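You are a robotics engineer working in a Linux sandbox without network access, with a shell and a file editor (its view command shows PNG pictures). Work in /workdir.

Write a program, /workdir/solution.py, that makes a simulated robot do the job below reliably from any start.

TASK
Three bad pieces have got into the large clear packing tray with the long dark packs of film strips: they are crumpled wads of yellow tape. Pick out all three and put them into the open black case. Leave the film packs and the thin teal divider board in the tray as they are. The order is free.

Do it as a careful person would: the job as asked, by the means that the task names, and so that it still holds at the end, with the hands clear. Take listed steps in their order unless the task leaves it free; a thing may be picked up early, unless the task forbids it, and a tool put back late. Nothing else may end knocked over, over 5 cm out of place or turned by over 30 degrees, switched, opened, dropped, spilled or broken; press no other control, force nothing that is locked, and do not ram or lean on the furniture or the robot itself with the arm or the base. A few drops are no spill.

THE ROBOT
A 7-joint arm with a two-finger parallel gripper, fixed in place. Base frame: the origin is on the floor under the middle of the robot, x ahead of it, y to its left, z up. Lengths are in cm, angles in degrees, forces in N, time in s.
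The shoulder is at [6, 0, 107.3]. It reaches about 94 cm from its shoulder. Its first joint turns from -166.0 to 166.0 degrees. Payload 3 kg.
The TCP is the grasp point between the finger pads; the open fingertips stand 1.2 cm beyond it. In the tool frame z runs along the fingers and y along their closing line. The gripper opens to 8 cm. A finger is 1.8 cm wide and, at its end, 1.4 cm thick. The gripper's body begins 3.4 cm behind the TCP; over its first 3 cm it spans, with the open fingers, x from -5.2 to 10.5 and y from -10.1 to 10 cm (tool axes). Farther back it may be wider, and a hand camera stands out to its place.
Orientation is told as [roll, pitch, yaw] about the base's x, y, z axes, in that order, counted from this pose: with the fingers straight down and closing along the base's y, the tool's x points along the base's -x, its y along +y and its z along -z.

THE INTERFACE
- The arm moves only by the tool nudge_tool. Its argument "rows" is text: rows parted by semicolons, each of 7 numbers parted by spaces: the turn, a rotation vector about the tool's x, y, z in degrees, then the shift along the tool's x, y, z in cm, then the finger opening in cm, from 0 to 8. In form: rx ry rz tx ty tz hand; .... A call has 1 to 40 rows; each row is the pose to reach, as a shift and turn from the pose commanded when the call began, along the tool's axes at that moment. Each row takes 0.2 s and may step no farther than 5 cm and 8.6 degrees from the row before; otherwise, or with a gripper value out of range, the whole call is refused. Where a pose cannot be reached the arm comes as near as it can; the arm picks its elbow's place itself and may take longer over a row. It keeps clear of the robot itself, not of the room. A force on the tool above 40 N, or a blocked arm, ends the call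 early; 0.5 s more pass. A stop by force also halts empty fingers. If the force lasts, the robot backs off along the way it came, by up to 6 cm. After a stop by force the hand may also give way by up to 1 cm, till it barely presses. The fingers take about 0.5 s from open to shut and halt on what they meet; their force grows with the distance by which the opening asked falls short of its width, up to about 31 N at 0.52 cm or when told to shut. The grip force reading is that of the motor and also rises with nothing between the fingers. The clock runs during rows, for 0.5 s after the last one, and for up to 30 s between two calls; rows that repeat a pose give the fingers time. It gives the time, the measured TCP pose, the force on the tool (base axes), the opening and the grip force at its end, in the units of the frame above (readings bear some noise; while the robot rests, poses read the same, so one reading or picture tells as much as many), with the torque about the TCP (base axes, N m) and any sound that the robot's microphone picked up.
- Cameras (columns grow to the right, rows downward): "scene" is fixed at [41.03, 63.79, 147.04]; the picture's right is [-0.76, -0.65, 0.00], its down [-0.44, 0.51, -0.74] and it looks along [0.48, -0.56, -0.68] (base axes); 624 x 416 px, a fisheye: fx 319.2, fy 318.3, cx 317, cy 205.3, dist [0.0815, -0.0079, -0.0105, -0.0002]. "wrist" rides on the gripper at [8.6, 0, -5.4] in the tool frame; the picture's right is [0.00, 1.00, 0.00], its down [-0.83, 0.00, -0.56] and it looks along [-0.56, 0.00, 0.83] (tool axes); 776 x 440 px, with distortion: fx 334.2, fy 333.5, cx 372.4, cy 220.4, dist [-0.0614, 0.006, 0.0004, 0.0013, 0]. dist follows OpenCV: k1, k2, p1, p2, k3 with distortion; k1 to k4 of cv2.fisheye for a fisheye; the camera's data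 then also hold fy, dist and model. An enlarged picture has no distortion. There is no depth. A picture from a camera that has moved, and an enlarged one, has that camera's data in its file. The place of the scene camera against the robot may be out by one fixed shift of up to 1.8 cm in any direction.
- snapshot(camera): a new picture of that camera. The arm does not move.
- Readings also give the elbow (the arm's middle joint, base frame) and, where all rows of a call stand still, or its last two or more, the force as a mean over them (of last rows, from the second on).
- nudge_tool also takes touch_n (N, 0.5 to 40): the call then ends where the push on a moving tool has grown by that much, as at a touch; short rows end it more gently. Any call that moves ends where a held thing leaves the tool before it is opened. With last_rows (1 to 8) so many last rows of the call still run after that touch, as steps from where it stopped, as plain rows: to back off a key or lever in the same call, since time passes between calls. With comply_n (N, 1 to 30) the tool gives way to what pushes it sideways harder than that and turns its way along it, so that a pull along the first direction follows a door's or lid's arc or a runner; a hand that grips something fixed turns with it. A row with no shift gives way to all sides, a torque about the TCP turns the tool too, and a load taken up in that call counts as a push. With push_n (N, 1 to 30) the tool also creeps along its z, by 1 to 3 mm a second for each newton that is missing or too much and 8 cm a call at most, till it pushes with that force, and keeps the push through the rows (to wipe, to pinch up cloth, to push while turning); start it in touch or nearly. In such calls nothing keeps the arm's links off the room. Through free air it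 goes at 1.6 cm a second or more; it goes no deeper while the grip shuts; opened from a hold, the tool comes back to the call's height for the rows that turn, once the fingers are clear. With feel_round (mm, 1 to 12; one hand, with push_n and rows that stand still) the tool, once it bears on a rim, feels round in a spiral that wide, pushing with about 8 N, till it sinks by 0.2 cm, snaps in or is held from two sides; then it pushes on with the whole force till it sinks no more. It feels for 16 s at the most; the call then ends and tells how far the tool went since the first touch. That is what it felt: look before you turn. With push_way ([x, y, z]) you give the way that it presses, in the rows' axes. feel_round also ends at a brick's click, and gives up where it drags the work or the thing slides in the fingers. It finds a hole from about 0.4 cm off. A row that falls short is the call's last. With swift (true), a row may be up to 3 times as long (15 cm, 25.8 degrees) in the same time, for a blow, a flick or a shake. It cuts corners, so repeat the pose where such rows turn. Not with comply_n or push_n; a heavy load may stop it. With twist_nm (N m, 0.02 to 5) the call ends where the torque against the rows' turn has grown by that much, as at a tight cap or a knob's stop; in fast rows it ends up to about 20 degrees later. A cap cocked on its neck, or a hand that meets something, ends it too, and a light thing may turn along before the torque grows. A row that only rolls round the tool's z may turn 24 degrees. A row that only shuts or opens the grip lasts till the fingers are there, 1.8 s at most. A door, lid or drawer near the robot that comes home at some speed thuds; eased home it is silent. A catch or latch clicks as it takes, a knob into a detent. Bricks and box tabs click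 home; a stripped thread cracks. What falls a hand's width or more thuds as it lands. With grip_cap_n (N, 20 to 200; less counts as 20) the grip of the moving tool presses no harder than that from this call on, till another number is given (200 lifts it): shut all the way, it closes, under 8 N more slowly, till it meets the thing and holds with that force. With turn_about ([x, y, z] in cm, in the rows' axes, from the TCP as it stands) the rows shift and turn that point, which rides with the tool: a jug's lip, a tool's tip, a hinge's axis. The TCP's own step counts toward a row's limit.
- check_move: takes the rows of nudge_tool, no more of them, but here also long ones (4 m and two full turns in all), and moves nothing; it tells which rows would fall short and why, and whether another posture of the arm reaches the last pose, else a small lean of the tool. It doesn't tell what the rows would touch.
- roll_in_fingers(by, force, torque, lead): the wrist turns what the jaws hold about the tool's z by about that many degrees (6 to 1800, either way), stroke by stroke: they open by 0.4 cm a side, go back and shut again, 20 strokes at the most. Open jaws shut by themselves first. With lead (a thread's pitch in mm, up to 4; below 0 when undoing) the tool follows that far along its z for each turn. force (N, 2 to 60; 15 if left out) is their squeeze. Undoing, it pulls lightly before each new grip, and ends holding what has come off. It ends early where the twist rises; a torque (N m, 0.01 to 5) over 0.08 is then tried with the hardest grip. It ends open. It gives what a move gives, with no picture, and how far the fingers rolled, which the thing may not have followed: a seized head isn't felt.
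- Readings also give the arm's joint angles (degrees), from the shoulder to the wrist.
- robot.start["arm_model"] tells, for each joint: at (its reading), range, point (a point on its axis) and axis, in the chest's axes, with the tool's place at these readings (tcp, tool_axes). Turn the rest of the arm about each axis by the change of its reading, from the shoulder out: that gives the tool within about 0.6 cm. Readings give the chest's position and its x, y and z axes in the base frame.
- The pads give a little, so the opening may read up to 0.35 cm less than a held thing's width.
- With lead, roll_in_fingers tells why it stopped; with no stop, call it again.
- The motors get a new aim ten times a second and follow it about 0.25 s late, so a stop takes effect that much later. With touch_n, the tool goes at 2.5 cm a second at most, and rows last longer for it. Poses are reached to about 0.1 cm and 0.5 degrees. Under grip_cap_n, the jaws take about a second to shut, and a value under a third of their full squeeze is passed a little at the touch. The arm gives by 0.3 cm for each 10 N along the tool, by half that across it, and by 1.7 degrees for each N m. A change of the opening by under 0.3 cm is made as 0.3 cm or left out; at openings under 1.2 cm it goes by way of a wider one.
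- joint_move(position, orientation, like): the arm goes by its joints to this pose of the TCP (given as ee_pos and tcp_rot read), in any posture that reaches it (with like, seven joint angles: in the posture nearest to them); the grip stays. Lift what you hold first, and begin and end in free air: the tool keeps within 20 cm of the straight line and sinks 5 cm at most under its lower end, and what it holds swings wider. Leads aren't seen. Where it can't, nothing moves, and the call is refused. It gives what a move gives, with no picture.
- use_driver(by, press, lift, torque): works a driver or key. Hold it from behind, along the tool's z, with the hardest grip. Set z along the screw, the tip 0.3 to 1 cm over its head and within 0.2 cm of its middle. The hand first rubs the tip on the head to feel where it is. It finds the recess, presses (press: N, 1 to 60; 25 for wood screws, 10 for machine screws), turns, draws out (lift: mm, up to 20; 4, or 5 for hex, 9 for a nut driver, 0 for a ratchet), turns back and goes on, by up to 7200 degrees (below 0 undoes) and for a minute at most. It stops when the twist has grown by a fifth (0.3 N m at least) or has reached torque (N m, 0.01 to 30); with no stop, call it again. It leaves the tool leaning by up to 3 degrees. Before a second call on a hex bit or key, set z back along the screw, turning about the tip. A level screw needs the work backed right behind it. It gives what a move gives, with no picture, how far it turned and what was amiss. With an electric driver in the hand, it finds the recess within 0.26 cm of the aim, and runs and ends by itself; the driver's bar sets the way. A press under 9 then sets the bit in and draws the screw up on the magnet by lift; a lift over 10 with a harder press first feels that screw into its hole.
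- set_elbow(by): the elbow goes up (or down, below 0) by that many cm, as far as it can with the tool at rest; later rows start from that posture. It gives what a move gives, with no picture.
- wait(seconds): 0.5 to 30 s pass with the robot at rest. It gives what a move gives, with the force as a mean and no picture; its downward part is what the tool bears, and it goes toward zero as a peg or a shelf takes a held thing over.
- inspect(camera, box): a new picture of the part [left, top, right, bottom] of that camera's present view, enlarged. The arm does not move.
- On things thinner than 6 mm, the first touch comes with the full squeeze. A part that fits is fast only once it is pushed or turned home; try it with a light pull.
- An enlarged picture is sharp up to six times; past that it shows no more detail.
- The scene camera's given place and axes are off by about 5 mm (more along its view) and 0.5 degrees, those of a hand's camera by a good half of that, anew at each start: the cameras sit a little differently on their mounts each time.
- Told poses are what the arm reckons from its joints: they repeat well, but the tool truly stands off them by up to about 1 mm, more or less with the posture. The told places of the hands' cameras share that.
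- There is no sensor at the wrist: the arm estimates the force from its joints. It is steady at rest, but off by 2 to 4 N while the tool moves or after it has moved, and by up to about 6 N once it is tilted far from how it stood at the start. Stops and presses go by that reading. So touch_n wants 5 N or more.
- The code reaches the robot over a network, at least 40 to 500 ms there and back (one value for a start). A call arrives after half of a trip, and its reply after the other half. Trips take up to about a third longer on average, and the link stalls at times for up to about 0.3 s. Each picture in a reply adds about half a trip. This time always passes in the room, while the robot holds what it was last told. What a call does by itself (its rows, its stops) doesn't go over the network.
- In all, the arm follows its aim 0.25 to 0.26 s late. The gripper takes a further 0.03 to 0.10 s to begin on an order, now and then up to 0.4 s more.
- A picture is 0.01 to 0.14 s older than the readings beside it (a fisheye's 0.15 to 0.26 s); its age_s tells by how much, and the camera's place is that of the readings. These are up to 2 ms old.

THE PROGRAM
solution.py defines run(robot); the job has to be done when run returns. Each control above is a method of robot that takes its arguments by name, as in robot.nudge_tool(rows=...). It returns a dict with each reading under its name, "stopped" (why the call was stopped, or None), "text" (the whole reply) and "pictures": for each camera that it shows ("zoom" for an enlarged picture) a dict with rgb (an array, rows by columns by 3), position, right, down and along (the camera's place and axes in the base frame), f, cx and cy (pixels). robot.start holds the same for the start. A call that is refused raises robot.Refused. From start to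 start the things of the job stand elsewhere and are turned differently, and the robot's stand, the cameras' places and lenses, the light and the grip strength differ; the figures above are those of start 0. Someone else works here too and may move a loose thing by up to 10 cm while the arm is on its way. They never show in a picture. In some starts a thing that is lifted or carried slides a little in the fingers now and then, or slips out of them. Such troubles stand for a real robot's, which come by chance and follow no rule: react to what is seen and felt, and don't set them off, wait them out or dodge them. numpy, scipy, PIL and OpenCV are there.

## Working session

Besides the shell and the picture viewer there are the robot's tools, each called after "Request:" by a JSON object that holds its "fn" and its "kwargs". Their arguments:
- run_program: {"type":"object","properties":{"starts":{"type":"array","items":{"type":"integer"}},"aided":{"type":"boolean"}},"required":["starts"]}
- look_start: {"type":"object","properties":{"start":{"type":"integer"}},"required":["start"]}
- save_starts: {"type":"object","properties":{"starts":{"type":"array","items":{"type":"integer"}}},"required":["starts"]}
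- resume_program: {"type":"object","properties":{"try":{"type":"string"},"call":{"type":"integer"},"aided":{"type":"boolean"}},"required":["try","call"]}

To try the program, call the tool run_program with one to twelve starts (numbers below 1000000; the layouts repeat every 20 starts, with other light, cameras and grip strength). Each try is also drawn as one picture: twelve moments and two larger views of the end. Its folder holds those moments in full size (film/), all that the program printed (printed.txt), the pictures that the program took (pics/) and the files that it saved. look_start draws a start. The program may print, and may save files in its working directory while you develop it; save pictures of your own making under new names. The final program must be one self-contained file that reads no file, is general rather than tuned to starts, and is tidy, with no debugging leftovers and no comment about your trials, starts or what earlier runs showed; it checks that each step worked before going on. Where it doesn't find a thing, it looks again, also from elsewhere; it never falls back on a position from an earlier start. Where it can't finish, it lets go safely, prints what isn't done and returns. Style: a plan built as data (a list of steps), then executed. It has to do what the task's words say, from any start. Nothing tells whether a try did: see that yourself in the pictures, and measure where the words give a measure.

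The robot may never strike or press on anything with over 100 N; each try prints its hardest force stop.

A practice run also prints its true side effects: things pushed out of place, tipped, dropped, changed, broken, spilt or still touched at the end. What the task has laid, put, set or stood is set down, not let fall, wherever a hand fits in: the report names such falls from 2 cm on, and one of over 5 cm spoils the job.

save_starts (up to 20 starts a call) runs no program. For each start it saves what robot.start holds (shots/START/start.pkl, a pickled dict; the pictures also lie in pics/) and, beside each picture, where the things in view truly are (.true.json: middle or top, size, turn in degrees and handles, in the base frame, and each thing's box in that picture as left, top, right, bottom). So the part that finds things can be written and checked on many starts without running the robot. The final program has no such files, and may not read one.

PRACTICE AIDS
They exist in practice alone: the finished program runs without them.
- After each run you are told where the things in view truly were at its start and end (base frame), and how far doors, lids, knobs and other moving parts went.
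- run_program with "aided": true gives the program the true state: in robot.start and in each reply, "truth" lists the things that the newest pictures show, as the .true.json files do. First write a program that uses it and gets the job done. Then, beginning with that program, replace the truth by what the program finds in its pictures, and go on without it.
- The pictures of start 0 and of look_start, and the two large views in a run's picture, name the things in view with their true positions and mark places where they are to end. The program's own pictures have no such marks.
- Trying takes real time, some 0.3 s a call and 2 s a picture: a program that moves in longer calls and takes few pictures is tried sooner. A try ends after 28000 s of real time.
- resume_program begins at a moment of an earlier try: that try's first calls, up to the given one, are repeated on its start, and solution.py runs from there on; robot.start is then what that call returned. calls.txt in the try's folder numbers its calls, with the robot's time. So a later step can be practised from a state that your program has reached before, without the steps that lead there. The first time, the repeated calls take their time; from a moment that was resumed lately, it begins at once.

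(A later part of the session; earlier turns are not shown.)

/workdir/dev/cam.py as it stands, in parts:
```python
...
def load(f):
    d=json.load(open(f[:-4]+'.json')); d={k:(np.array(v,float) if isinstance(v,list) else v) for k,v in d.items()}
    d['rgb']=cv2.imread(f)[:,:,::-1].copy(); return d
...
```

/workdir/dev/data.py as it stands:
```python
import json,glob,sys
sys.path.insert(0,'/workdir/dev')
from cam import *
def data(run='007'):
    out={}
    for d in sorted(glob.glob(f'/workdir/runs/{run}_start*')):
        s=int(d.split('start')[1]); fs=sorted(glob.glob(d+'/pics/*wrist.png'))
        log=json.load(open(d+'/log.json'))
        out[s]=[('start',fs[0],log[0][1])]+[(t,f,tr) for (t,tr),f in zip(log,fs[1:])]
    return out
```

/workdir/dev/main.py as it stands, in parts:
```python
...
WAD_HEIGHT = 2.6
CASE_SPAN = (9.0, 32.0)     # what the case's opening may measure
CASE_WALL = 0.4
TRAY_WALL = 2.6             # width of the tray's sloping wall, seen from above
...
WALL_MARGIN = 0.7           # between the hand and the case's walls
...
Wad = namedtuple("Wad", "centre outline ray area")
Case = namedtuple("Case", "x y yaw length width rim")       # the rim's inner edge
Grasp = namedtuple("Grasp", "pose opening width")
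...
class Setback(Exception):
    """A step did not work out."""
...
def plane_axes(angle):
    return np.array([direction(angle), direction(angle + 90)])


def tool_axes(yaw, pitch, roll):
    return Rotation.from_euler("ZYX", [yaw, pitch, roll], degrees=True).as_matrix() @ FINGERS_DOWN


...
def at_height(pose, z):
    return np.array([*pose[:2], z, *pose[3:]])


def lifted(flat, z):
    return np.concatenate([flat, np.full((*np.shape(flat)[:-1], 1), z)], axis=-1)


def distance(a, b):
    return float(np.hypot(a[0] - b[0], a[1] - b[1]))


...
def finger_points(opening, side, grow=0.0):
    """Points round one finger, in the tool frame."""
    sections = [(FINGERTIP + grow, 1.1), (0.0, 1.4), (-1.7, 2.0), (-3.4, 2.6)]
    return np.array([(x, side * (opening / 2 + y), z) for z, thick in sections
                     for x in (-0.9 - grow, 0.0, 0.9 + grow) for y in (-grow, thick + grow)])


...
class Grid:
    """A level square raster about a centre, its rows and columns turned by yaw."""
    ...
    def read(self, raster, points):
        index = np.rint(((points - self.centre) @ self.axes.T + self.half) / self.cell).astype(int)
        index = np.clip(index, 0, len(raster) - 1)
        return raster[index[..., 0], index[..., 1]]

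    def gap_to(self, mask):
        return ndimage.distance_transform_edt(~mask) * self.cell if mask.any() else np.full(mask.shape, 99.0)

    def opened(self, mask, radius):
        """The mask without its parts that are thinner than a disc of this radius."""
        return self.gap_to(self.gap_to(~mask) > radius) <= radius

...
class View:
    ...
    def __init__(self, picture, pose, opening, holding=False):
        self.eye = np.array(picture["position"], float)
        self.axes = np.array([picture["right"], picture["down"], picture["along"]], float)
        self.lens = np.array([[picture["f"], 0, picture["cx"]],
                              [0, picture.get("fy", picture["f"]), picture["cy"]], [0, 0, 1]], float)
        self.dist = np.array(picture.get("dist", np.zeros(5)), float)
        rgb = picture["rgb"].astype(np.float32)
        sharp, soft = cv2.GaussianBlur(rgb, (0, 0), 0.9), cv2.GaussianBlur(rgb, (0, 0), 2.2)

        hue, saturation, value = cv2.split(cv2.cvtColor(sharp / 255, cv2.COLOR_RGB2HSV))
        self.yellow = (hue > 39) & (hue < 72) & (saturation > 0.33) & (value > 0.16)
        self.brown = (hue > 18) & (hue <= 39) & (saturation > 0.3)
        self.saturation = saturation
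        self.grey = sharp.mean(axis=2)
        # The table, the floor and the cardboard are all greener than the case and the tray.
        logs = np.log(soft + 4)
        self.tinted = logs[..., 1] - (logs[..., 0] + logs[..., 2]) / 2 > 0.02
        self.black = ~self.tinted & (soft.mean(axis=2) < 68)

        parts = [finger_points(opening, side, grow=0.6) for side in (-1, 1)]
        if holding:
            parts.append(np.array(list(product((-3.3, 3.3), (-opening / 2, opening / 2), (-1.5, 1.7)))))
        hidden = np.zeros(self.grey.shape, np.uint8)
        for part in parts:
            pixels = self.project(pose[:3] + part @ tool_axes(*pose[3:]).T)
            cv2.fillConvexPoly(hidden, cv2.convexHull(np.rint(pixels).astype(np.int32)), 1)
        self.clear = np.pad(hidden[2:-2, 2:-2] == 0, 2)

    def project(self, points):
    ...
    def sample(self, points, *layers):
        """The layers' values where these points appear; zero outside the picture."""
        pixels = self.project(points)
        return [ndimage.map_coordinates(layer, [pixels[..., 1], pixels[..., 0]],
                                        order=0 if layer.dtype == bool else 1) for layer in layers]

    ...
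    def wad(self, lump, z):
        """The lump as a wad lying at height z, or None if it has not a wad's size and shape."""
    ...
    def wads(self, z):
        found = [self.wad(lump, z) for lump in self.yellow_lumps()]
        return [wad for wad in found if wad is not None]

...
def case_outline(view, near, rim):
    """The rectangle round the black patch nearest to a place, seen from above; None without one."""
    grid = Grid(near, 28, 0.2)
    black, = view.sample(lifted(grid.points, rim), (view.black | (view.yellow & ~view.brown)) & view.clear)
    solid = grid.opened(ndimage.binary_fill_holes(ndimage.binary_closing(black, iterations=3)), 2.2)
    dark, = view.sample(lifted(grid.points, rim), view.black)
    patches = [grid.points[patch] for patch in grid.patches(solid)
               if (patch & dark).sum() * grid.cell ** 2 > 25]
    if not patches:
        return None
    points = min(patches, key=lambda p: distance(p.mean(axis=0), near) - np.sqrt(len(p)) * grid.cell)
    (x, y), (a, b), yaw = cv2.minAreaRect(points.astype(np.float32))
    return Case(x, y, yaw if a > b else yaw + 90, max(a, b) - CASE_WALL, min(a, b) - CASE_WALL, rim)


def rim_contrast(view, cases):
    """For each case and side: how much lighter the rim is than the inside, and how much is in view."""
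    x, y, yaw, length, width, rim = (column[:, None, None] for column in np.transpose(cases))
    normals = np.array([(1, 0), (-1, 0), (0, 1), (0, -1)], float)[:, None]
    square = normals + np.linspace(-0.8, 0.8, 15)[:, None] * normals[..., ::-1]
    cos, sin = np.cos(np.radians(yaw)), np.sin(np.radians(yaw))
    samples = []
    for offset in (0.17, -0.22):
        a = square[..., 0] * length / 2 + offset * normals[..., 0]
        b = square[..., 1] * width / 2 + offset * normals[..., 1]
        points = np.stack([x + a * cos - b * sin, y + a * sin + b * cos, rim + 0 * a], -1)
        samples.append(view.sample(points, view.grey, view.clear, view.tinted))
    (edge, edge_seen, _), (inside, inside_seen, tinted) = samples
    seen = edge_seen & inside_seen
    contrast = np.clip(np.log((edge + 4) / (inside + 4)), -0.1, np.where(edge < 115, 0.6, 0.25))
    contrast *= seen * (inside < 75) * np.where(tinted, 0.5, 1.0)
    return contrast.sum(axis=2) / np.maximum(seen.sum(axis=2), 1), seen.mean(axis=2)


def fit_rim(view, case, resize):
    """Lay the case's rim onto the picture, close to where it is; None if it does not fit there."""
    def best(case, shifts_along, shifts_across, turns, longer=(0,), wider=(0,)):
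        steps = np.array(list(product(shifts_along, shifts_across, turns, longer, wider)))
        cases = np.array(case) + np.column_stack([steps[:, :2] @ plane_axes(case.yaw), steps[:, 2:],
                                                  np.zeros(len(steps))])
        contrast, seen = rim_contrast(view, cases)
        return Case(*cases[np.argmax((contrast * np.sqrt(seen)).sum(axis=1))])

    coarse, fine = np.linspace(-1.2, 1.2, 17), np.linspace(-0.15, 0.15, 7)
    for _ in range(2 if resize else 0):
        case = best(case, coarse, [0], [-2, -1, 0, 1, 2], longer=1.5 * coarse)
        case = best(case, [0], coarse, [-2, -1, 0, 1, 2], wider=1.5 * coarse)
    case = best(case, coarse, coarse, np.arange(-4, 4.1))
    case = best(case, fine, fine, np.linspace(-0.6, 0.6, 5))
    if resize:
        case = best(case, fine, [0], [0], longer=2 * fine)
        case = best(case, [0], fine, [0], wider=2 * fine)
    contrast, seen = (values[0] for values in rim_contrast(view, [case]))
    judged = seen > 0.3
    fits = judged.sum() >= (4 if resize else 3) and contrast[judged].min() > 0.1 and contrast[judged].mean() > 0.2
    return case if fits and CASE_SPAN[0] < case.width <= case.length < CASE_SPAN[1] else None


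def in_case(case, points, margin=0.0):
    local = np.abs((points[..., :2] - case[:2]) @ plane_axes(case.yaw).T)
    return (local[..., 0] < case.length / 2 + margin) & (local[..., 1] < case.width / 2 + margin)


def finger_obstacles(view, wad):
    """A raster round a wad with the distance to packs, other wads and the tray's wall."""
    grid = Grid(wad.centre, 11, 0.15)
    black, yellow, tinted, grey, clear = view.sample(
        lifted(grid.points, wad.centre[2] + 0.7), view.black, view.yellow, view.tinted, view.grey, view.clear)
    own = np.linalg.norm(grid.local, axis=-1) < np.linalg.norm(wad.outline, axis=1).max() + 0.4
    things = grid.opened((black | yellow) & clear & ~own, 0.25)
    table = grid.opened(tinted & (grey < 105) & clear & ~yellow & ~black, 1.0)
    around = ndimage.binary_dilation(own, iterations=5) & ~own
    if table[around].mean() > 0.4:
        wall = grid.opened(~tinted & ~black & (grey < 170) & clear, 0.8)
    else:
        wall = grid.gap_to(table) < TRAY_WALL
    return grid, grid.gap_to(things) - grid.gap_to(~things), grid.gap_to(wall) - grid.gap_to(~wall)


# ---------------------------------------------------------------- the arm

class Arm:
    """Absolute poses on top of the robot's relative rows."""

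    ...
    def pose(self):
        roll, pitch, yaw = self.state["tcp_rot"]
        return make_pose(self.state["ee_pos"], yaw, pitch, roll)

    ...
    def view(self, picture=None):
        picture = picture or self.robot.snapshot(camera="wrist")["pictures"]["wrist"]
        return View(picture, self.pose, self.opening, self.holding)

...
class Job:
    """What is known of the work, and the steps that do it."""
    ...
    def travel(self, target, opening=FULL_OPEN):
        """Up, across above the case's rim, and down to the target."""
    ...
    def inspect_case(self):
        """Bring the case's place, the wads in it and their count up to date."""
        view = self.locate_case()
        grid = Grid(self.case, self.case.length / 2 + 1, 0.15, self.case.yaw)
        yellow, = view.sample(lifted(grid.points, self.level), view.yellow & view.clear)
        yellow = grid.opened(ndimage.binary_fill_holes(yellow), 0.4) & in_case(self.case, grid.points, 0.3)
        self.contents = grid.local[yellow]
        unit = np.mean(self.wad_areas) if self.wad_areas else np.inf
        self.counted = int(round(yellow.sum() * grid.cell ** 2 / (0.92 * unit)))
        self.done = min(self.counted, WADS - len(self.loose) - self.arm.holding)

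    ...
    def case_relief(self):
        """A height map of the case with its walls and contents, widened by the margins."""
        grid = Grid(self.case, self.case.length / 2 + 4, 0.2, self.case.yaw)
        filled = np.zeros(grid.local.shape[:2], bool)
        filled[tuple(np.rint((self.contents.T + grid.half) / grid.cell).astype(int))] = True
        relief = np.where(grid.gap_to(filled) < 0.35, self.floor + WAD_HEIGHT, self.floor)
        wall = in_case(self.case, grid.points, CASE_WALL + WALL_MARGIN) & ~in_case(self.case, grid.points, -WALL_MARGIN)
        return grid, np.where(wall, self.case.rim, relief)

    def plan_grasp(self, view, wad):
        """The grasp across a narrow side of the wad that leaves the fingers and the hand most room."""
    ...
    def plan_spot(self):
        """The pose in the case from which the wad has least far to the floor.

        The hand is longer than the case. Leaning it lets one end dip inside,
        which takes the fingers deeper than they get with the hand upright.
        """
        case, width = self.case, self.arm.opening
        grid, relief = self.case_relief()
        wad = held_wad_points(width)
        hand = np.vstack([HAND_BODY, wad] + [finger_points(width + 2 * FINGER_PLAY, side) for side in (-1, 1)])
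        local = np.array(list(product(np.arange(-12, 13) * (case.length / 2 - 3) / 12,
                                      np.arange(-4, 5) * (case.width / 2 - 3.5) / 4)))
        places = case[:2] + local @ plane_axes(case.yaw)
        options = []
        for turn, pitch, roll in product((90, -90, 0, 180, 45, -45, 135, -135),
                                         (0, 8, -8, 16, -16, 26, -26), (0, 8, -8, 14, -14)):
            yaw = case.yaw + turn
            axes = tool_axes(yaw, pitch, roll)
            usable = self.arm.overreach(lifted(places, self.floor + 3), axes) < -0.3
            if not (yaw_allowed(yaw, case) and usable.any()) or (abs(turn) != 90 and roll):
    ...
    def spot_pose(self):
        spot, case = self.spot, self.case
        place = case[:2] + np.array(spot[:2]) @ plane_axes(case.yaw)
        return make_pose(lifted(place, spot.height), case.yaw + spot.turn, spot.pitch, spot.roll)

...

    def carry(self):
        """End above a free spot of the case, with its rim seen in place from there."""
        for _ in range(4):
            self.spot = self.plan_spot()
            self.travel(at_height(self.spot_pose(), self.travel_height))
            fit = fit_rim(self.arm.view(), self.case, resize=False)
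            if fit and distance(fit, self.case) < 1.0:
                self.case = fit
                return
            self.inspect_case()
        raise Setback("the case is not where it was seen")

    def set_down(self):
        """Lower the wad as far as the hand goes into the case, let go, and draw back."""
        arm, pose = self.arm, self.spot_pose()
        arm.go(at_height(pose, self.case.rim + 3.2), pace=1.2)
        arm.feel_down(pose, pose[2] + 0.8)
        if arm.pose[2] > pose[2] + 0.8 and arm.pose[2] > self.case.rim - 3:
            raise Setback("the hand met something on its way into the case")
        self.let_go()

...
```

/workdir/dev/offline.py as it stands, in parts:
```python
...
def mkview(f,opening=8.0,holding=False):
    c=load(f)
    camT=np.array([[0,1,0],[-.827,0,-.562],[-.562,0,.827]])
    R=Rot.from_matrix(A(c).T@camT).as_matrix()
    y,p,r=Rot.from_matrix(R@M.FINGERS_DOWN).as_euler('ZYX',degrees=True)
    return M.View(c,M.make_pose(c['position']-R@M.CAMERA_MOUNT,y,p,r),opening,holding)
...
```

View /workdir/dev/a.png

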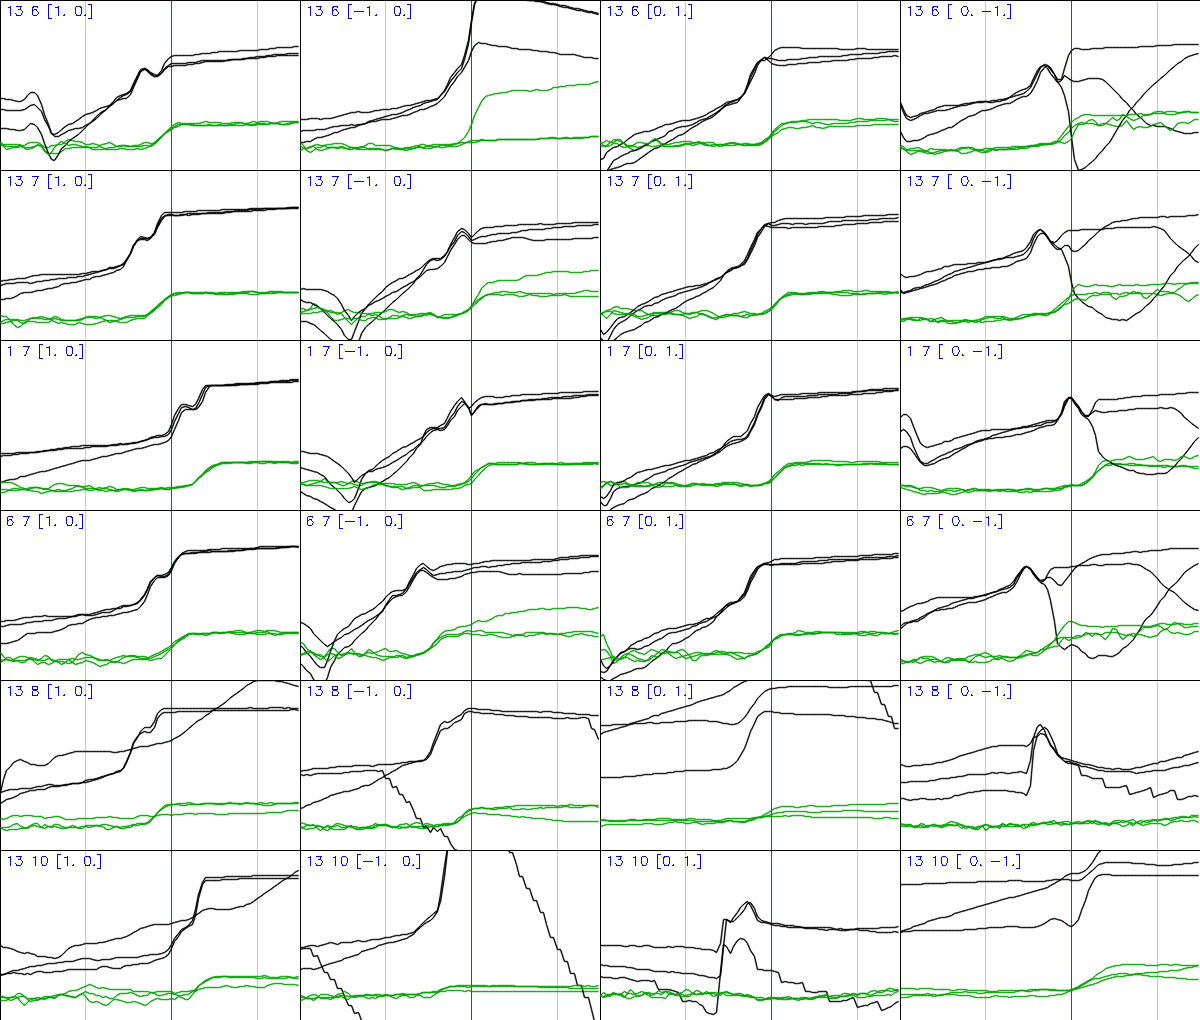

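```bash
cd /workdir/dev && python - <<'E'
s=open('main.py').read()
a=s.index('def rim_contrast(view, cases):'); b=s.index('def fit_rim(')
s=s[:a]+'''def rim_contrast(view, cases):
    """For each case and side: how clearly the picture shows that edge, and how much of it is in view.

    A side seen from within stands out against what lies behind the case; on a
    side seen from without, the rim is lighter than the inside beyond it.
    """
    x, y, yaw, length, width, rim = (column[:, None, None] for column in np.transpose(cases))
    normals = np.array([(1, 0), (-1, 0), (0, 1), (0, -1)], float)[:, None]
    square = normals + np.linspace(-0.8, 0.8, 21)[:, None] * normals[..., ::-1]
    cos, sin = np.cos(np.radians(yaw)), np.sin(np.radians(yaw))

    def along_sides(offset):
        a = square[..., 0] * length / 2 + offset * normals[..., 0]
        b = square[..., 1] * width / 2 + offset * normals[..., 1]
        return np.stack([x + a * cos - b * sin, y + a * sin + b * cos, rim + 0 * a], -1)

    edge = along_sides(0.0)
    from_without = ((view.eye - edge) * (along_sides(1.0) - edge)).sum(axis=-1) > 0
    (outer, outer_green, outer_seen), (inner, inner_green, inner_seen) = (
        view.sample(along_sides(step - CASE_WALL * from_without), view.grey, view.green, view.clear)
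        for step in (0.22, -0.22))
    lighter = np.clip(np.log((outer + 4) / (inner + 4)) / 0.6, -0.3, 1)
    greener = np.clip((outer_green - inner_green) / 0.06, -0.3, 1)
    contrast = np.where(from_without | (outer > 135), lighter, greener) * (inner < 115)
    seen = outer_seen & inner_seen
    return (contrast * seen).sum(axis=2) / np.maximum(seen.sum(axis=2), 1), seen.mean(axis=2)


'''+s[b:]
s=s.replace('''        self.tinted = logs[..., 1] - (logs[..., 0] + logs[..., 2]) / 2 > 0.02
''','''        self.green = logs[..., 1] - (logs[..., 0] + logs[..., 2]) / 2
        self.tinted = self.green > 0.02
''')
s=s.replace("max(a, b) - CASE_WALL, min(a, b) - CASE_WALL, rim)","max(a, b), min(a, b), rim)")
s=s.replace("# the rim's inner edge","# the rim's outer edge")
s=s.replace("CASE_SPAN = (9.0, 32.0)     # what the case's opening may measure","CASE_SPAN = (9.0, 32.0)     # what the case may measure")
s=s.replace("wall = in_case(self.case, grid.points, CASE_WALL + WALL_MARGIN) & ~in_case(self.case, grid.points, -WALL_MARGIN)",
"wall = in_case(self.case, grid.points, WALL_MARGIN) & ~in_case(self.case, grid.points, -CASE_WALL - WALL_MARGIN)")
s=s.replace("in_case(self.case, grid.points, 0.3)","in_case(self.case, grid.points)")
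s=s.replace("(case.length / 2 - 3) / 12","(case.length / 2 - 3.4) / 12").replace("(case.width / 2 - 3.5) / 4","(case.width / 2 - 3.9) / 4")
open('main.py','w').write(s)
E
python offline.py | grep -v lv
```

```text
    [ 0.31 -0.38 -0.42] 19.07 14.15 yaw 44.7 [0.8  0.82 0.71 0.81] [([0.1, 0.1], [0.87, 0.85, 0.0, 0.67]), ([-0.1, 0.1], [0.95, 0.97, 0.0, 0.64]), ([0.2, -0.1], [0.82, 1.0, 0.99, 0.0])]
    [ 0.1  -0.01  0.39] 19.04 14.09 yaw 46.0 [0.85 0.85 0.74 0.85] [([-0.1, -0.1], [0.92, 0.75, 0.0, 0.55]), ([0.3, -0.1], [0.98, 0.88, 0.0, 0.46]), ([-0.2, 0.0], [0.82, 0.81, 0.97, 0.0])]
    [-0.08  0.12 -0.53] 19.06 14.21 yaw 44.7 [0.81 0.82 0.76 0.77] [([-0.3, 0.6], [0.11, 0.83, 0.0, 0.66]), ([0.1, 0.6], [0.89, 0.77, 0.0, 0.62]), ([0.0, -0.2], [0.79, 1.0, 0.99, 0.0])]
    [ 0.18 -0.11 -0.52] 19.04 14.24 yaw 45.3 [0.81 0.82 0.72 0.77] [([0.1, 0.3], [0.78, 0.5, 0.0, 0.65]), ([0.0, 0.3], [0.95, 0.62, 0.0, 0.6]), ([-0.0, 0.1], [0.81, 1.0, 1.0, 0.0])]
    [ 0.12  0.28 -0.12] 19.01 14.19 yaw 45.3 [0.82 0.79 0.77 0.79] [None, None, None]
    [ 0.16  0.29 -0.53] 18.97 14.08 yaw 45.3 [0.79 0.79 0.77 0.73] [None, None, None]
    [ 0.02  0.06 -0.12] 19.07 14.21 yaw 45.4 [0.77 0.79 0.74 0.81] [None, None, None]
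    [ 0.28 -0.11  0.36] 19.00 14.12 yaw 45.3 [0.84 0.81 0.82 0.81] [([0.1, -0.2], [0.83, 0.55, 0.0, 0.66]), ([0.1, -0.2], [0.83, 0.87, 0.0, 0.66]), ([-0.2, 0.3], [0.9, 1.0, 0.99, 0.0])]
    [-0.12  0.15 -0.48] 19.07 14.14 yaw 45.3 [0.8  0.8  0.73 0.79] [None, None, ([-0.3, -0.5], [0.34, 1.0, 0.98, 0.0])]
    [ 0.28 -0.25 -0.29] 18.91 13.91 yaw 45.0 [0.79 0.79 0.72 0.8 ] [([0.1, -0.2], [0.66, 0.62, 0.0, 0.6]), ([-0.1, -0.0], [0.94, 0.88, 0.0, 0.64]), ([0.1, 0.1], [0.81, 1.0, 0.99, 0.0])]
    [-0.06 -0.01 -0.18] 18.96 14.12 yaw 45.4 [0.84 0.82 0.76 0.76] [([-0.1, 0.3], [0.85, 0.76, 0.0, 0.65]), ([-0.1, 0.4], [0.84, 0.88, 0.0, 0.6]), ([0.3, -0.3], [0.69, 0.97, 0.98, 0.0])]
    [ 0.31 -0.1  -0.26] 19.09 14.19 yaw 45.3 [0.83 0.8  0.7  0.81] [([0.1, 0.1], [0.82, 0.52, 0.0, 0.66]), ([0.2, 0.1], [0.86, 0.84, 0.0, 0.63]), ([-0.1, -0.1], [0.86, 1.0, 0.99, 0.0])]
```

```bash
cd /workdir/dev && python - <<'E'
s=open('main.py').read()
old=s[s.index('def fit_rim('):s.index('def in_case(')]
new='''def fit_rim(view, case, resize):
    """Lay the case's rim onto the picture, close to where it is; None if it does not fit there."""
    def best(case, along=(0,), across=(0,), turn=(0,), longer=(0,), wider=(0,), higher=(0,)):
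        steps = np.array(list(product(along, across, turn, longer, wider, higher)))
        cases = np.array(case) + np.column_stack([steps[:, :2] @ plane_axes(case.yaw), steps[:, 2:]])
        contrast, seen = rim_contrast(view, cases)
        return Case(*cases[np.argmax((contrast * np.sqrt(seen)).sum(axis=1))])

    coarse, fine = np.linspace(-1.2, 1.2, 13), np.linspace(-0.15, 0.15, 7)
    fit = case
    if resize:
        for _ in range(2):
            fit = best(fit, along=coarse, turn=(-2, -1, 0, 1, 2), longer=1.5 * coarse)
            fit = best(fit, across=coarse, turn=(-2, -1, 0, 1, 2), wider=1.5 * coarse)
        fit = best(fit, along=fine, longer=2 * fine)
        fit = best(fit, across=fine, wider=2 * fine)
    else:
        fit = best(fit, coarse, coarse, turn=(-3, -1.5, 0, 1.5, 3), higher=(-0.3, 0, 0.3))
    fit = best(fit, fine, fine, turn=5 * fine)
    contrast, seen = (values[0] for values in rim_contrast(view, [fit]))
    judged = seen > 0.3
    if (judged.sum() < (4 if resize else 3) or contrast[judged].min() < 0.2 or contrast[judged].mean() < 0.45
            or not CASE_SPAN[0] < fit.width <= fit.length < CASE_SPAN[1]):
        return None
    return fit._replace(rim=case.rim)


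'''
s=s.replace(old,new)
open('main.py','w').write(s)
E
time python offline.py | grep -v lv
```

```text
    [ 0.31 -0.38 -0.42] 19.04 14.15 yaw 44.8 [0.8  0.82 0.71 0.81] [([0.1, 0.1], [0.87, 0.83, 0.0, 0.68]), ([-0.1, 0.1], [0.94, 0.97, 0.0, 0.64]), ([0.3, -0.1], [0.79, 0.99, 0.99, 0.0])]
    [0.08 0.   0.39] 19.03 14.10 yaw 46.0 [0.85 0.85 0.75 0.85] [([-0.1, -0.1], [0.91, 0.73, 0.0, 0.54]), ([0.3, -0.1], [0.97, 0.89, 0.0, 0.46]), ([-0.2, -0.0], [0.82, 0.78, 0.97, 0.0])]
    [-0.13  0.06 -0.18] 18.90 14.01 yaw 44.8 [0.81 0.81 0.76 0.77] [([0.0, 0.3], [0.88, 0.84, 0.0, 0.66]), ([-0.1, 0.3], [0.9, 0.85, 0.0, 0.62]), ([-0.0, -0.1], [0.71, 0.52, 0.81, 0.0])]
    [ 0.12 -0.16 -0.17] 18.90 14.05 yaw 45.2 [0.81 0.82 0.72 0.77] [([0.1, 0.1], [0.85, 0.52, 0.0, 0.65]), ([0.0, 0.2], [0.51, 0.72, 0.0, 0.27]), ([-0.0, 0.2], [0.7, 0.34, 0.8, 0.0])]
    [ 0.12  0.28 -0.11] 19.04 14.20 yaw 45.2 [0.82 0.8  0.77 0.79] [None, None, None]
    [ 0.2   0.29 -0.65] 19.00 14.18 yaw 45.2 [0.79 0.79 0.78 0.72] [None, None, None]
    [ 0.    0.04 -0.23] 19.17 14.30 yaw 45.4 [0.77 0.79 0.74 0.81] [None, None, None]
    [ 0.3  -0.09  0.24] 19.07 14.20 yaw 45.2 [0.84 0.81 0.82 0.81] [([0.1, -0.1], [0.88, 0.58, 0.0, 0.68]), ([0.2, -0.1], [0.89, 0.9, 0.0, 0.66]), ([-0.1, 0.2], [0.85, 1.0, 1.0, 0.0])]
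    [-0.12  0.15 -0.48] 19.09 14.21 yaw 45.2 [0.79 0.8  0.74 0.79] [([0.0, 0.6], [0.43, 0.15, 0.0, 0.49]), ([-0.1, 0.6], [0.22, 0.41, 0.0, 0.35]), ([-0.2, -0.4], [0.49, 0.39, 0.24, 0.0])]
    [ 0.27 -0.25 -0.28] 18.93 13.95 yaw 45.2 [0.79 0.8  0.72 0.81] [([0.1, -0.0], [0.62, 0.37, 0.0, 0.28]), ([-0.1, -0.0], [0.93, 0.86, 0.0, 0.64]), ([0.1, 0.0], [0.8, 0.99, 0.99, 0.0])]
    [-0.08 -0.03 -0.07] 18.91 14.00 yaw 45.2 [0.84 0.82 0.76 0.76] [([-0.0, 0.2], [0.84, 0.76, 0.0, 0.65]), ([-0.0, 0.3], [0.96, 0.89, 0.0, 0.63]), ([0.3, -0.2], [0.74, 1.0, 0.99, 0.0])]
    [ 0.29 -0.12 -0.15] 19.04 14.11 yaw 45.0 [0.83 0.81 0.7  0.8 ] [([0.2, 0.0], [0.88, 0.56, 0.0, 0.68]), ([0.2, 0.0], [0.89, 0.9, 0.0, 0.64]), ([-0.1, 0.0], [0.85, 1.0, 0.99, 0.0])]
real	0m15.914s
user	0m14.974s
sys	0m0.295s
```

```bash
cd /workdir/dev && python - <<'E'
s=open('main.py').read()
old=s[s.index('    def carry(self):'):s.index('    def set_down(self):')]
new='''    def carry(self):
        """End above a free spot of the case, having seen that the case still stands there."""
        stayed = False
        for _ in range(4):
            self.spot = self.plan_spot()
            self.travel(at_height(self.spot_pose(), self.travel_height))
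            fit = fit_rim(self.arm.view(), self.case, resize=False)
            if stayed or (fit and distance(fit, self.case) < 0.9):
                return
            before = self.case
            self.inspect_case()
            stayed = distance(before, self.case) < 0.4
        raise Setback("the case does not stay where it was seen")

'''
s=s.replace(old,new)
open('main.py','w').write(s)
E
cat > t2.py <<'E'
from offline import *
import pickle
D=data()
class R: pass
ims=[]
for s in sorted(D):
    r=R(); r.start=pickle.load(open(f'/workdir/shots/{s}/start.pkl','rb'))
    job=M.Job(r); job.level=76.2
    T=[x for x in D[s][10][2] if x['name'][0]=='s'][0]
    job.case=M.Case(*T['centre'][:2],T['yaw'],19,14.1,82.1)
    job.arm.state=dict(job.arm.state,gripper_width=3.6)
    t=time.time(); out=[]
    for n in range(3):
        try: sp=job.plan_spot()
        except M.Setback as e: print(e); break
        out.append(np.array(sp).round(1).tolist())
        g=np.stack(np.meshgrid(np.arange(-3,3,.15),np.arange(-3,3,.15)),-1).reshape(-1,2)
        job.contents=np.vstack([job.contents,g[np.linalg.norm(g,axis=1)<2.4]+sp[:2]])
    print(s,T['centre'][:2],out,'%.1fs'%(time.time()-t))
    for i in (3,4,5):
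        v=mkview(D[s][i][1]); ws=v.wads(76.2); w=min(ws,key=lambda w:M.distance(w.centre,v.eye))
        t=time.time(); g=job.plan_grasp(v,w); dt=time.time()-t
        grid,things,wall=M.finger_obstacles(v,w)
        c=load(D[s][i][1]); uv=v.project(M.lifted(grid.points,76.9)).astype(np.float32)
        im=cv2.remap(c['rgb'][:,:,::-1].copy(),uv[...,0],uv[...,1],1)
        im[(things<0)&(things>-0.2)]=(0,0,255); im[(wall<0)&(wall>-.2)]=(255,0,0)
        for side in (-1,1):
            P=g.pose[:3]+M.finger_points(g.opening,side)[6:12]@M.tool_axes(*g.pose[3:]).T
            q=((P[:,:2]-grid.centre+grid.half)/grid.cell)[:,::-1].astype(np.int32)
            cv2.polylines(im,[cv2.convexHull(q)],True,(0,255,0))
        cv2.putText(im,'%d w%.1f p%d y%d'%(s,g.width,g.pose[4],g.pose[3]),(2,12),0,.4,(0,0,255)); ims.append(im)
print(dt)
cv2.imwrite('a.png',np.vstack([np.hstack(ims[i:i+9]) for i in range(0,36,9)]))
E
python t2.py
```

```text
0 [80.6, 18.4] [[3.6, 2.4, 77.5, -90.0, 0.0, 14.0], [-3.6, 2.4, 77.5, -90.0, 0.0, -14.0], [-3.6, -3.2, 77.8, 90.0, 8.0, 14.0]] 2.1s
1 [77.1, 11.6] [[-3.6, -2.4, 77.5, 90.0, 0.0, 14.0], [3.6, -2.4, 77.5, 90.0, 0.0, -14.0], [3.6, 3.2, 77.8, -90.0, 8.0, 14.0]] 2.2s
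2 [80.6, 4.2] [[3.6, 2.4, 77.5, -90.0, 0.0, 14.0], [-3.6, 2.4, 77.5, -90.0, 0.0, -14.0], [-3.6, -3.2, 77.8, 90.0, 8.0, 14.0]] 2.0s
3 [77.1, 14.9] [[3.6, 2.4, 77.5, -90.0, 0.0, 14.0], [-3.6, 2.4, 77.5, -90.0, 0.0, -14.0], [-3.6, -3.2, 77.8, 90.0, 8.0, 14.0]] 2.1s
4 [88.5, 17.4] [[-4.1, 2.4, 78.9, -90.0, -16.0, -8.0], [-3.6, 3.2, 79.3, -90.0, -8.0, 0.0], [-3.6, 3.2, 79.3, -90.0, -8.0, 0.0]] 0.5s
6 [73.9, 2.6] [[3.6, 2.4, 77.5, -90.0, 0.0, 14.0], [-3.6, 2.4, 77.5, -90.0, 0.0, -14.0], [-3.6, -3.2, 77.8, 90.0, 8.0, 14.0]] 2.5s
7 [81.1, 22.1] [[3.6, 2.4, 77.5, -90.0, 0.0, 14.0], [-3.6, 2.4, 77.5, -90.0, 0.0, -14.0], [3.6, -3.2, 77.8, 90.0, 8.0, -14.0]] 1.2s
8 [84.1, 14.9] [[3.6, 2.4, 77.5, -90.0, 0.0, 14.0], [-4.1, 2.4, 77.7, -90.0, 0.0, -14.0], [3.6, -3.2, 78.2, 90.0, 16.0, -14.0]] 1.1s
9 [80.6, 11.3] [[3.6, 2.4, 77.5, -90.0, 0.0, 14.0], [-3.6, 2.4, 77.5, -90.0, 0.0, -14.0], [-3.6, -3.2, 77.8, 90.0, 8.0, 14.0]] 1.7s
10 [80.6, 4.2] [[3.6, 2.4, 77.5, -90.0, 0.0, 14.0], [-3.6, 2.4, 77.5, -90.0, 0.0, -14.0], [-3.6, -3.2, 77.8, 90.0, 8.0, 14.0]] 1.9s
13 [80.6, 11.3] [[3.6, 2.4, 77.5, -90.0, 0.0, 14.0], [-3.6, 2.4, 77.5, -90.0, 0.0, -14.0], [-3.6, -3.2, 77.8, 90.0, 8.0, 14.0]] 1.7s
16 [84.1, 14.8] [[3.6, 2.4, 77.5, -90.0, 0.0, 14.0], [-4.1, 2.4, 77.7, -90.0, 0.0, -14.0], [3.6, -3.2, 78.2, 90.0, 16.0, -14.0]] 1.2s
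0.04383993148803711
```

View /workdir/dev/a.png

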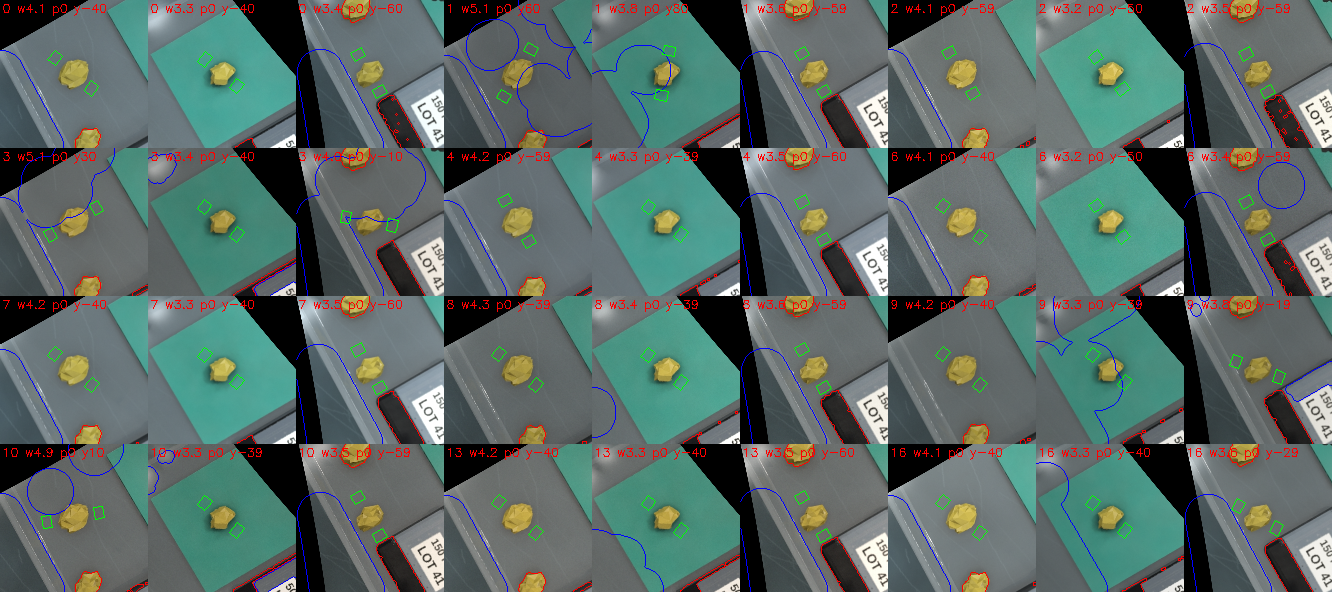

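```bash
cd /workdir/dev && cat > t3.py <<'E'
from offline import *
from scipy import ndimage
D=data(); ims=[]
for s in sorted(D):
    for i in (3,4,5):
        v=mkview(D[s][i][1]); ws=v.wads(76.2); w=min(ws,key=lambda w:M.distance(w.centre,v.eye))
        grid=M.Grid(w.centre,11,.15)
        g,sat,grey,clear=v.sample(M.lifted(grid.points,76.9),v.green,v.saturation,v.grey,v.clear)
        g=ndimage.median_filter(g,5)
        im=cv2.applyColorMap(np.clip((g+0.04)/0.14*255,0,255).astype(np.uint8),cv2.COLORMAP_JET)
        im[(sat>0.3)|~clear]=0
        cv2.putText(im,'%d'%s,(2,12),0,.4,(255,255,255)); ims.append(im)
cv2.imwrite('a.png',np.vstack([np.hstack(ims[i:i+9]) for i in range(0,36,9)]))
E
python t3.py
```

```text
(no output)
```

View /workdir/dev/a.png

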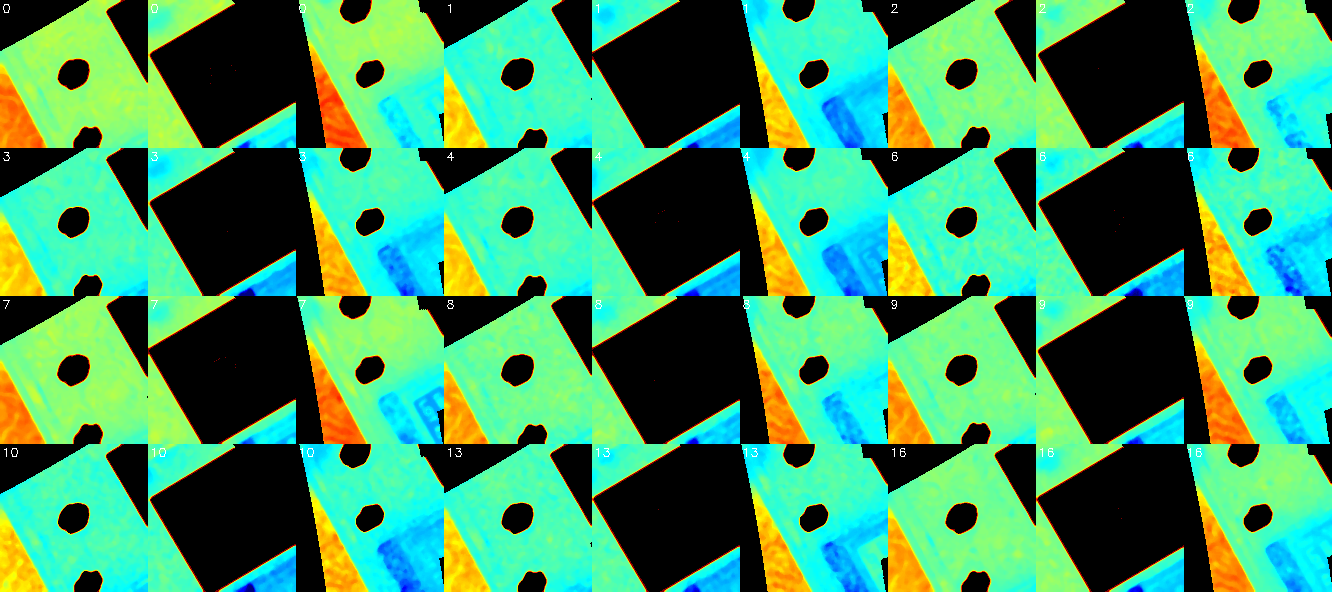

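```bash
cd /workdir/dev && cat > t3.py <<'E'
from offline import *
from scipy import ndimage
D=data(); ims=[]
for s in sorted(D):
    T=[x for x in D[s][6][2] if x['name'][0]=='s'][0]
    v=mkview(D[s][6][1]); case=M.Case(*T['centre'][:2],T['yaw'],19,14,82.1)
    grid=M.Grid(case,20,.2); g,sat,grey,clear=v.sample(M.lifted(grid.points,82.1),v.green,v.saturation,v.grey,v.clear)
    ins=M.in_case(case,grid.points,-1)&clear; out=~M.in_case(case,grid.points,1)&clear&(sat<.25)&(grey<130)
    fg=[]
    for i in range(8):
        u=mkview(D[s][i][1]); hid=ndimage.binary_erosion(~u.clear,iterations=22); 
        fg.append(np.median(u.green[hid]))
    print(s,'case',np.percentile(g[ins],[5,50,95]).round(3)*100,'grey',np.percentile(grey[ins],[5,50,95]).round(),'table',np.percentile(g[out],[5,50,95]).round(3)*100,np.percentile(grey[out],[5,50]).round(),'fingers',np.array(fg).round(3)*100)
im=load(D[0][0][1])['rgb'][:,:,::-1].copy(); u=mkview(D[0][0][1]); hid=ndimage.binary_erosion(~u.clear,iterations=22)
im[hid&~ndimage.binary_erosion(hid)]=(0,0,255); im[~u.clear&~ndimage.binary_erosion(~u.clear)]=(0,255,0); cv2.imwrite('a.png',im)
E
python t3.py
```

```text
0 case [-0.8  0.5  1.7] grey [18. 35. 54.] table [3.8 6.3 7.2] [79. 93.] fingers [2.6 2.4 2.3 2.5 2.1 2.7 2.6 2.6]
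1 case [-2.6 -1.1  0.2] grey [10. 28. 42.] table [2.2 5.2 6.1] [60. 71.] fingers [1.1 1.2 0.9 1.2 0.7 1.4 1.4 1.4]
2 case [-1.7  0.1  1.6] grey [15. 33. 50.] table [3.6 6.1 7. ] [75. 87.] fingers [2.  1.9 1.7 2.1 1.5 2.4 2.2 2.2]
3 case [-2.4 -0.9  0.1] grey [15. 32. 49.] table [3.  5.3 6.2] [76. 86.] fingers [1.3 1.3 1.1 1.4 0.8 1.6 1.4 1.5]
4 case [-2.4 -0.9  0.1] grey [13. 31. 46.] table [2.5 5.3 6.1] [72. 83.] fingers [1.1 1.2 1.  1.3 0.8 1.4 1.4 1.4]
6 case [-3. -1.  1.] grey [16. 37. 54.] table [3.  5.3 6.3] [78. 91.] fingers [1.3 1.2 0.9 1.3 0.8 1.6 1.5 1.5]
7 case [-1.   0.3  1.4] grey [17. 36. 55.] table [3.9 6.2 7. ] [84. 96.] fingers [2.1 2.3 2.1 2.3 1.8 2.5 2.4 2.5]
8 case [-1.7 -0.2  1.2] grey [14. 32. 49.] table [3.7 5.9 6.8] [72. 83.] fingers [2.  1.8 1.7 1.9 1.4 2.1 2.  2.1]
9 case [-1.7 -0.2  1. ] grey [11. 28. 43.] table [3.1 6.1 7. ] [63. 74.] fingers [1.7 2.  1.7 2.  1.5 2.2 2.2 2.1]
10 case [-2.6 -1.   0.4] grey [15. 32. 50.] table [2.8 5.2 6.2] [74. 86.] fingers [1.  1.1 0.9 1.2 0.8 1.5 1.3 1.4]
13 case [-2.9 -0.9  0.7] grey [11. 28. 43.] table [2.5 5.4 6.4] [65. 76.] fingers [1.1 1.4 1.1 1.4 0.9 1.5 1.6 1.5]
16 case [-1.5 -0.2  0.8] grey [17. 37. 56.] table [4.  6.  6.7] [79. 92.] fingers [1.9 1.9 1.7 1.9 1.5 2.2 2.  2.1]
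```

View /workdir/dev/a.png

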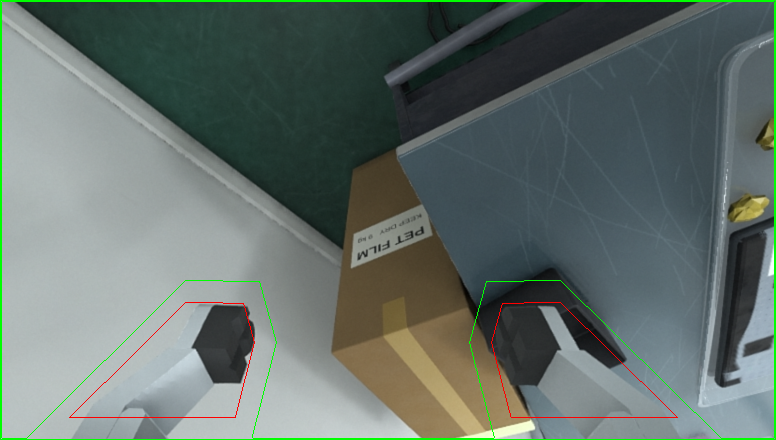

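```bash
cd /workdir/dev && python - <<'E'
s=open('main.py').read()
old=s[s.index("        # The table, the floor and the cardboard are all greener"):s.index("        parts = [finger_points(opening, side, grow=0.6)")]
new='''        # Against the grey of the fingers, table, floor and cardboard are greenish, and the case is not.
        logs = np.log(soft + 4)
        green = logs[..., 1] - (logs[..., 0] + logs[..., 2]) / 2
        axes = tool_axes(*pose[3:])
        fingers = np.array([(0.9, side * (opening / 2 + y), z) for side in (-1, 1)
                            for y in np.linspace(0.5, 1.3, 5) for z in np.linspace(-1.6, 0.4, 9)])
        self.green = green - np.median(self.sample(pose[:3] + fingers @ axes.T, green))
        self.black = (self.green < 0.005) & (soft.mean(axis=2) < 68)

'''
s=s.replace(old,new)
s=s.replace("pixels = self.project(pose[:3] + part @ tool_axes(*pose[3:]).T)","pixels = self.project(pose[:3] + part @ axes.T)")
old=s[s.index("def finger_obstacles("):s.index("# ---------------------------------------------------------------- the arm")]
new='''def finger_obstacles(view, wad):
    """A raster round a wad, its signed distance to packs and other wads, and that to the tray's wall."""
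    grid = Grid(wad.centre, 11, 0.15)
    black, yellow, green, grey, saturation, clear = view.sample(
        lifted(grid.points, wad.centre[2] + 0.7),
        view.black, view.yellow, view.green, view.grey, view.saturation, view.clear)
    beyond = np.linalg.norm(grid.local, axis=-1) - np.linalg.norm(wad.outline, axis=1).max()
    things = grid.opened((black | yellow) & clear & (beyond > 0.4), 0.25)
    wall = np.zeros_like(things)
    plain = clear & ~black & (saturation < 0.3)
    around = plain & (beyond > 0.4) & (beyond < 2.8)
    if around.sum() > 100:      # the bare table is greener than the table seen through the tray
        plain &= grey < 1.25 * np.median(grey[around])
        greener = green - np.median(green[around])
        wall = grid.gap_to(grid.opened(plain & (greener > 0.02), 0.8)) < TRAY_WALL
        wall |= grid.opened(plain & (greener < -0.024), 0.8)
    return grid, grid.gap_to(things) - grid.gap_to(~things), grid.gap_to(wall) - grid.gap_to(~wall)


'''
s=s.replace(old,new)
open('main.py','w').write(s)
E
grep -n tinted main.py
cat > t3.py <<'E'
from offline import *
D=data()
for s in sorted(D):
    out=[]
    for i in range(11):
        t=D[s][i][0]; v=mkview(D[s][i][1],3.8 if t[0]=='h' else 8,t[0]=='h')
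        L=np.log(cv2.GaussianBlur(load(D[s][i][1])['rgb'].astype(np.float32),(0,0),2.2)+4)
        out.append((L[9,9,1]-(L[9,9,0]+L[9,9,2])/2-v.green[9,9])*100)
    print(s,np.round(out,1))
E
python t3.py; python t2.py >/dev/null; python offline.py | cut -c1-120
```

```text
0 [2.6 2.4 2.2 2.4 2.  2.7 2.5 2.5 2.6 2.4 2.1]
1 [1.  1.  0.9 1.  0.3 1.4 1.2 1.2 1.3 1.3 0.8]
2 [1.9 1.9 1.8 2.  1.  2.4 2.1 2.1 2.2 2.2 1.7]
3 [1.1 1.2 1.  1.3 0.8 1.5 1.3 1.3 1.2 1.2 0.9]
4 [1.1 1.1 1.  1.2 0.4 1.3 1.3 1.3 1.4 1.3 0.8]
6 [1.2 1.1 1.  1.2 0.4 1.6 1.4 1.4 1.4 1.3 1. ]
7 [2.  2.2 2.1 2.1 1.4 2.4 2.3 2.3 2.5 2.4 1.9]
8 [2.1 1.7 1.6 1.8 1.1 2.  1.9 1.9 1.9 1.9 1.4]
9 [1.6 1.8 1.7 1.8 0.9 2.1 2.1 2.  2.1 2.  1.6]
10 [0.9 1.  0.9 1.1 0.7 1.4 1.2 1.1 1.4 1.2 0.9]
13 [1.1 1.2 1.1 1.2 0.5 1.4 1.4 1.4 1.5 1.4 0.9]
16 [1.9 1.8 1.6 1.7 1.1 2.1 1.9 1.9 1.9 1.9 1.4]
0 lv 76.12 [1, 3, 3, 3, 2, 2, 0, 0, 0, 0, 0] fp 0 boxes [[0.7, 0.1]]
    [ 0.31 -0.43 -0.24] 18.96 14.01 yaw 44.8 [0.8  0.81 0.71 0.81] [([0.1, -0.1], [0.8, 0.8, 0.0, 0.67]), ([-0.2, -0.1],
1 lv 76.46 [3, 3, 3, 3, 2, 2, 0, 0, 0, 0, 0] fp 0 boxes [[1.6, -0.5]]
    [ 0.08 -0.02  0.37] 19.03 14.10 yaw 45.9 [0.85 0.85 0.75 0.85] [([-0.2, -0.1], [0.86, 0.74, 0.0, 0.54]), ([0.2, -0.1
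2 lv 75.89 [2, 3, 3, 3, 2, 2, 0, 0, 0, 0, 0] fp 0 boxes [[1.1, -0.1]]
    [-0.09  0.08 -0.46] 19.04 14.17 yaw 44.8 [0.81 0.81 0.75 0.77] [([0.1, 0.5], [0.65, 0.3, 0.0, 0.48]), ([-0.0, 0.5], 
3 lv 75.78 [3, 3, 3, 3, 2, 2, 0, 0, 0, 0, 0] fp 0 boxes [[0.8, 0.2]]
    [ 0.12 -0.16 -0.17] 18.90 14.05 yaw 45.2 [0.81 0.82 0.72 0.77] [([0.1, 0.1], [0.85, 0.52, 0.0, 0.65]), ([0.0, 0.2], 
4 lv 75.98 [3, 3, 3, 3, 2, 2, 0, 0, 0, 0, 0] fp 0 boxes [[2.0, -0.2]]
    [ 0.1   0.3  -0.12] 19.05 14.21 yaw 45.2 [0.82 0.8  0.76 0.79] [None, None, None]
6 lv 75.33 [3, 3, 3, 3, 2, 2, 0, 0, 0, 0, 0] fp 0 boxes [[2.5, -0.5]]
    [ 0.2   0.29 -0.65] 19.00 14.18 yaw 45.2 [0.79 0.79 0.78 0.72] [None, None, None]
7 lv 76.14 [3, 3, 3, 3, 2, 2, 0, 0, 0, 0, 0] fp 0 boxes [[0.8, 0.2]]
    [ 0.    0.05 -0.21] 19.14 14.25 yaw 45.2 [0.76 0.8  0.74 0.81] [None, None, None]
8 lv 76.61 [2, 3, 3, 3, 1, 2, 0, 0, 0, 0, 0] fp 0 boxes [[0.9, -0.5]]
    [ 0.33 -0.08  0.26] 19.00 14.13 yaw 45.2 [0.83 0.81 0.81 0.81] [([0.0, -0.2], [0.9, 0.58, 0.0, 0.68]), ([0.1, -0.2],
9 lv 75.85 [3, 3, 3, 3, 2, 2, 0, 0, 0, 0, 0] fp 0 boxes [[1.4, -0.4]]
    [-0.11  0.16 -0.41] 19.06 14.16 yaw 45.2 [0.8  0.8  0.74 0.79] [([0.0, 0.6], [0.55, 0.19, 0.0, 0.52]), ([-0.1, 0.5],
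10 lv 75.67 [3, 3, 3, 3, 2, 2, 0, 0, 0, 0, 0] fp 0 boxes [[2.0, -0.2]]
    [ 0.28 -0.25 -0.28] 18.89 13.91 yaw 45.0 [0.8  0.79 0.69 0.8 ] [([0.0, -0.0], [0.78, 0.32, 0.0, 0.21]), ([-0.1, -0.0
13 lv 75.92 [3, 3, 3, 3, 2, 2, 0, 0, 0, 0, 0] fp 0 boxes [[1.5, -0.2]]
    [-0.08 -0.03 -0.07] 18.91 14.00 yaw 45.2 [0.84 0.82 0.76 0.76] [([-0.0, 0.2], [0.84, 0.76, 0.0, 0.65]), ([-0.0, 0.3]
16 lv 76.16 [2, 3, 3, 3, 2, 2, 0, 0, 0, 0, 0] fp 0 boxes [[0.9, -0.4]]
    [ 0.3  -0.12 -0.19] 19.05 14.16 yaw 45.0 [0.83 0.81 0.7  0.8 ] [([0.2, 0.0], [0.87, 0.53, 0.0, 0.68]), ([0.2, 0.0], 
```

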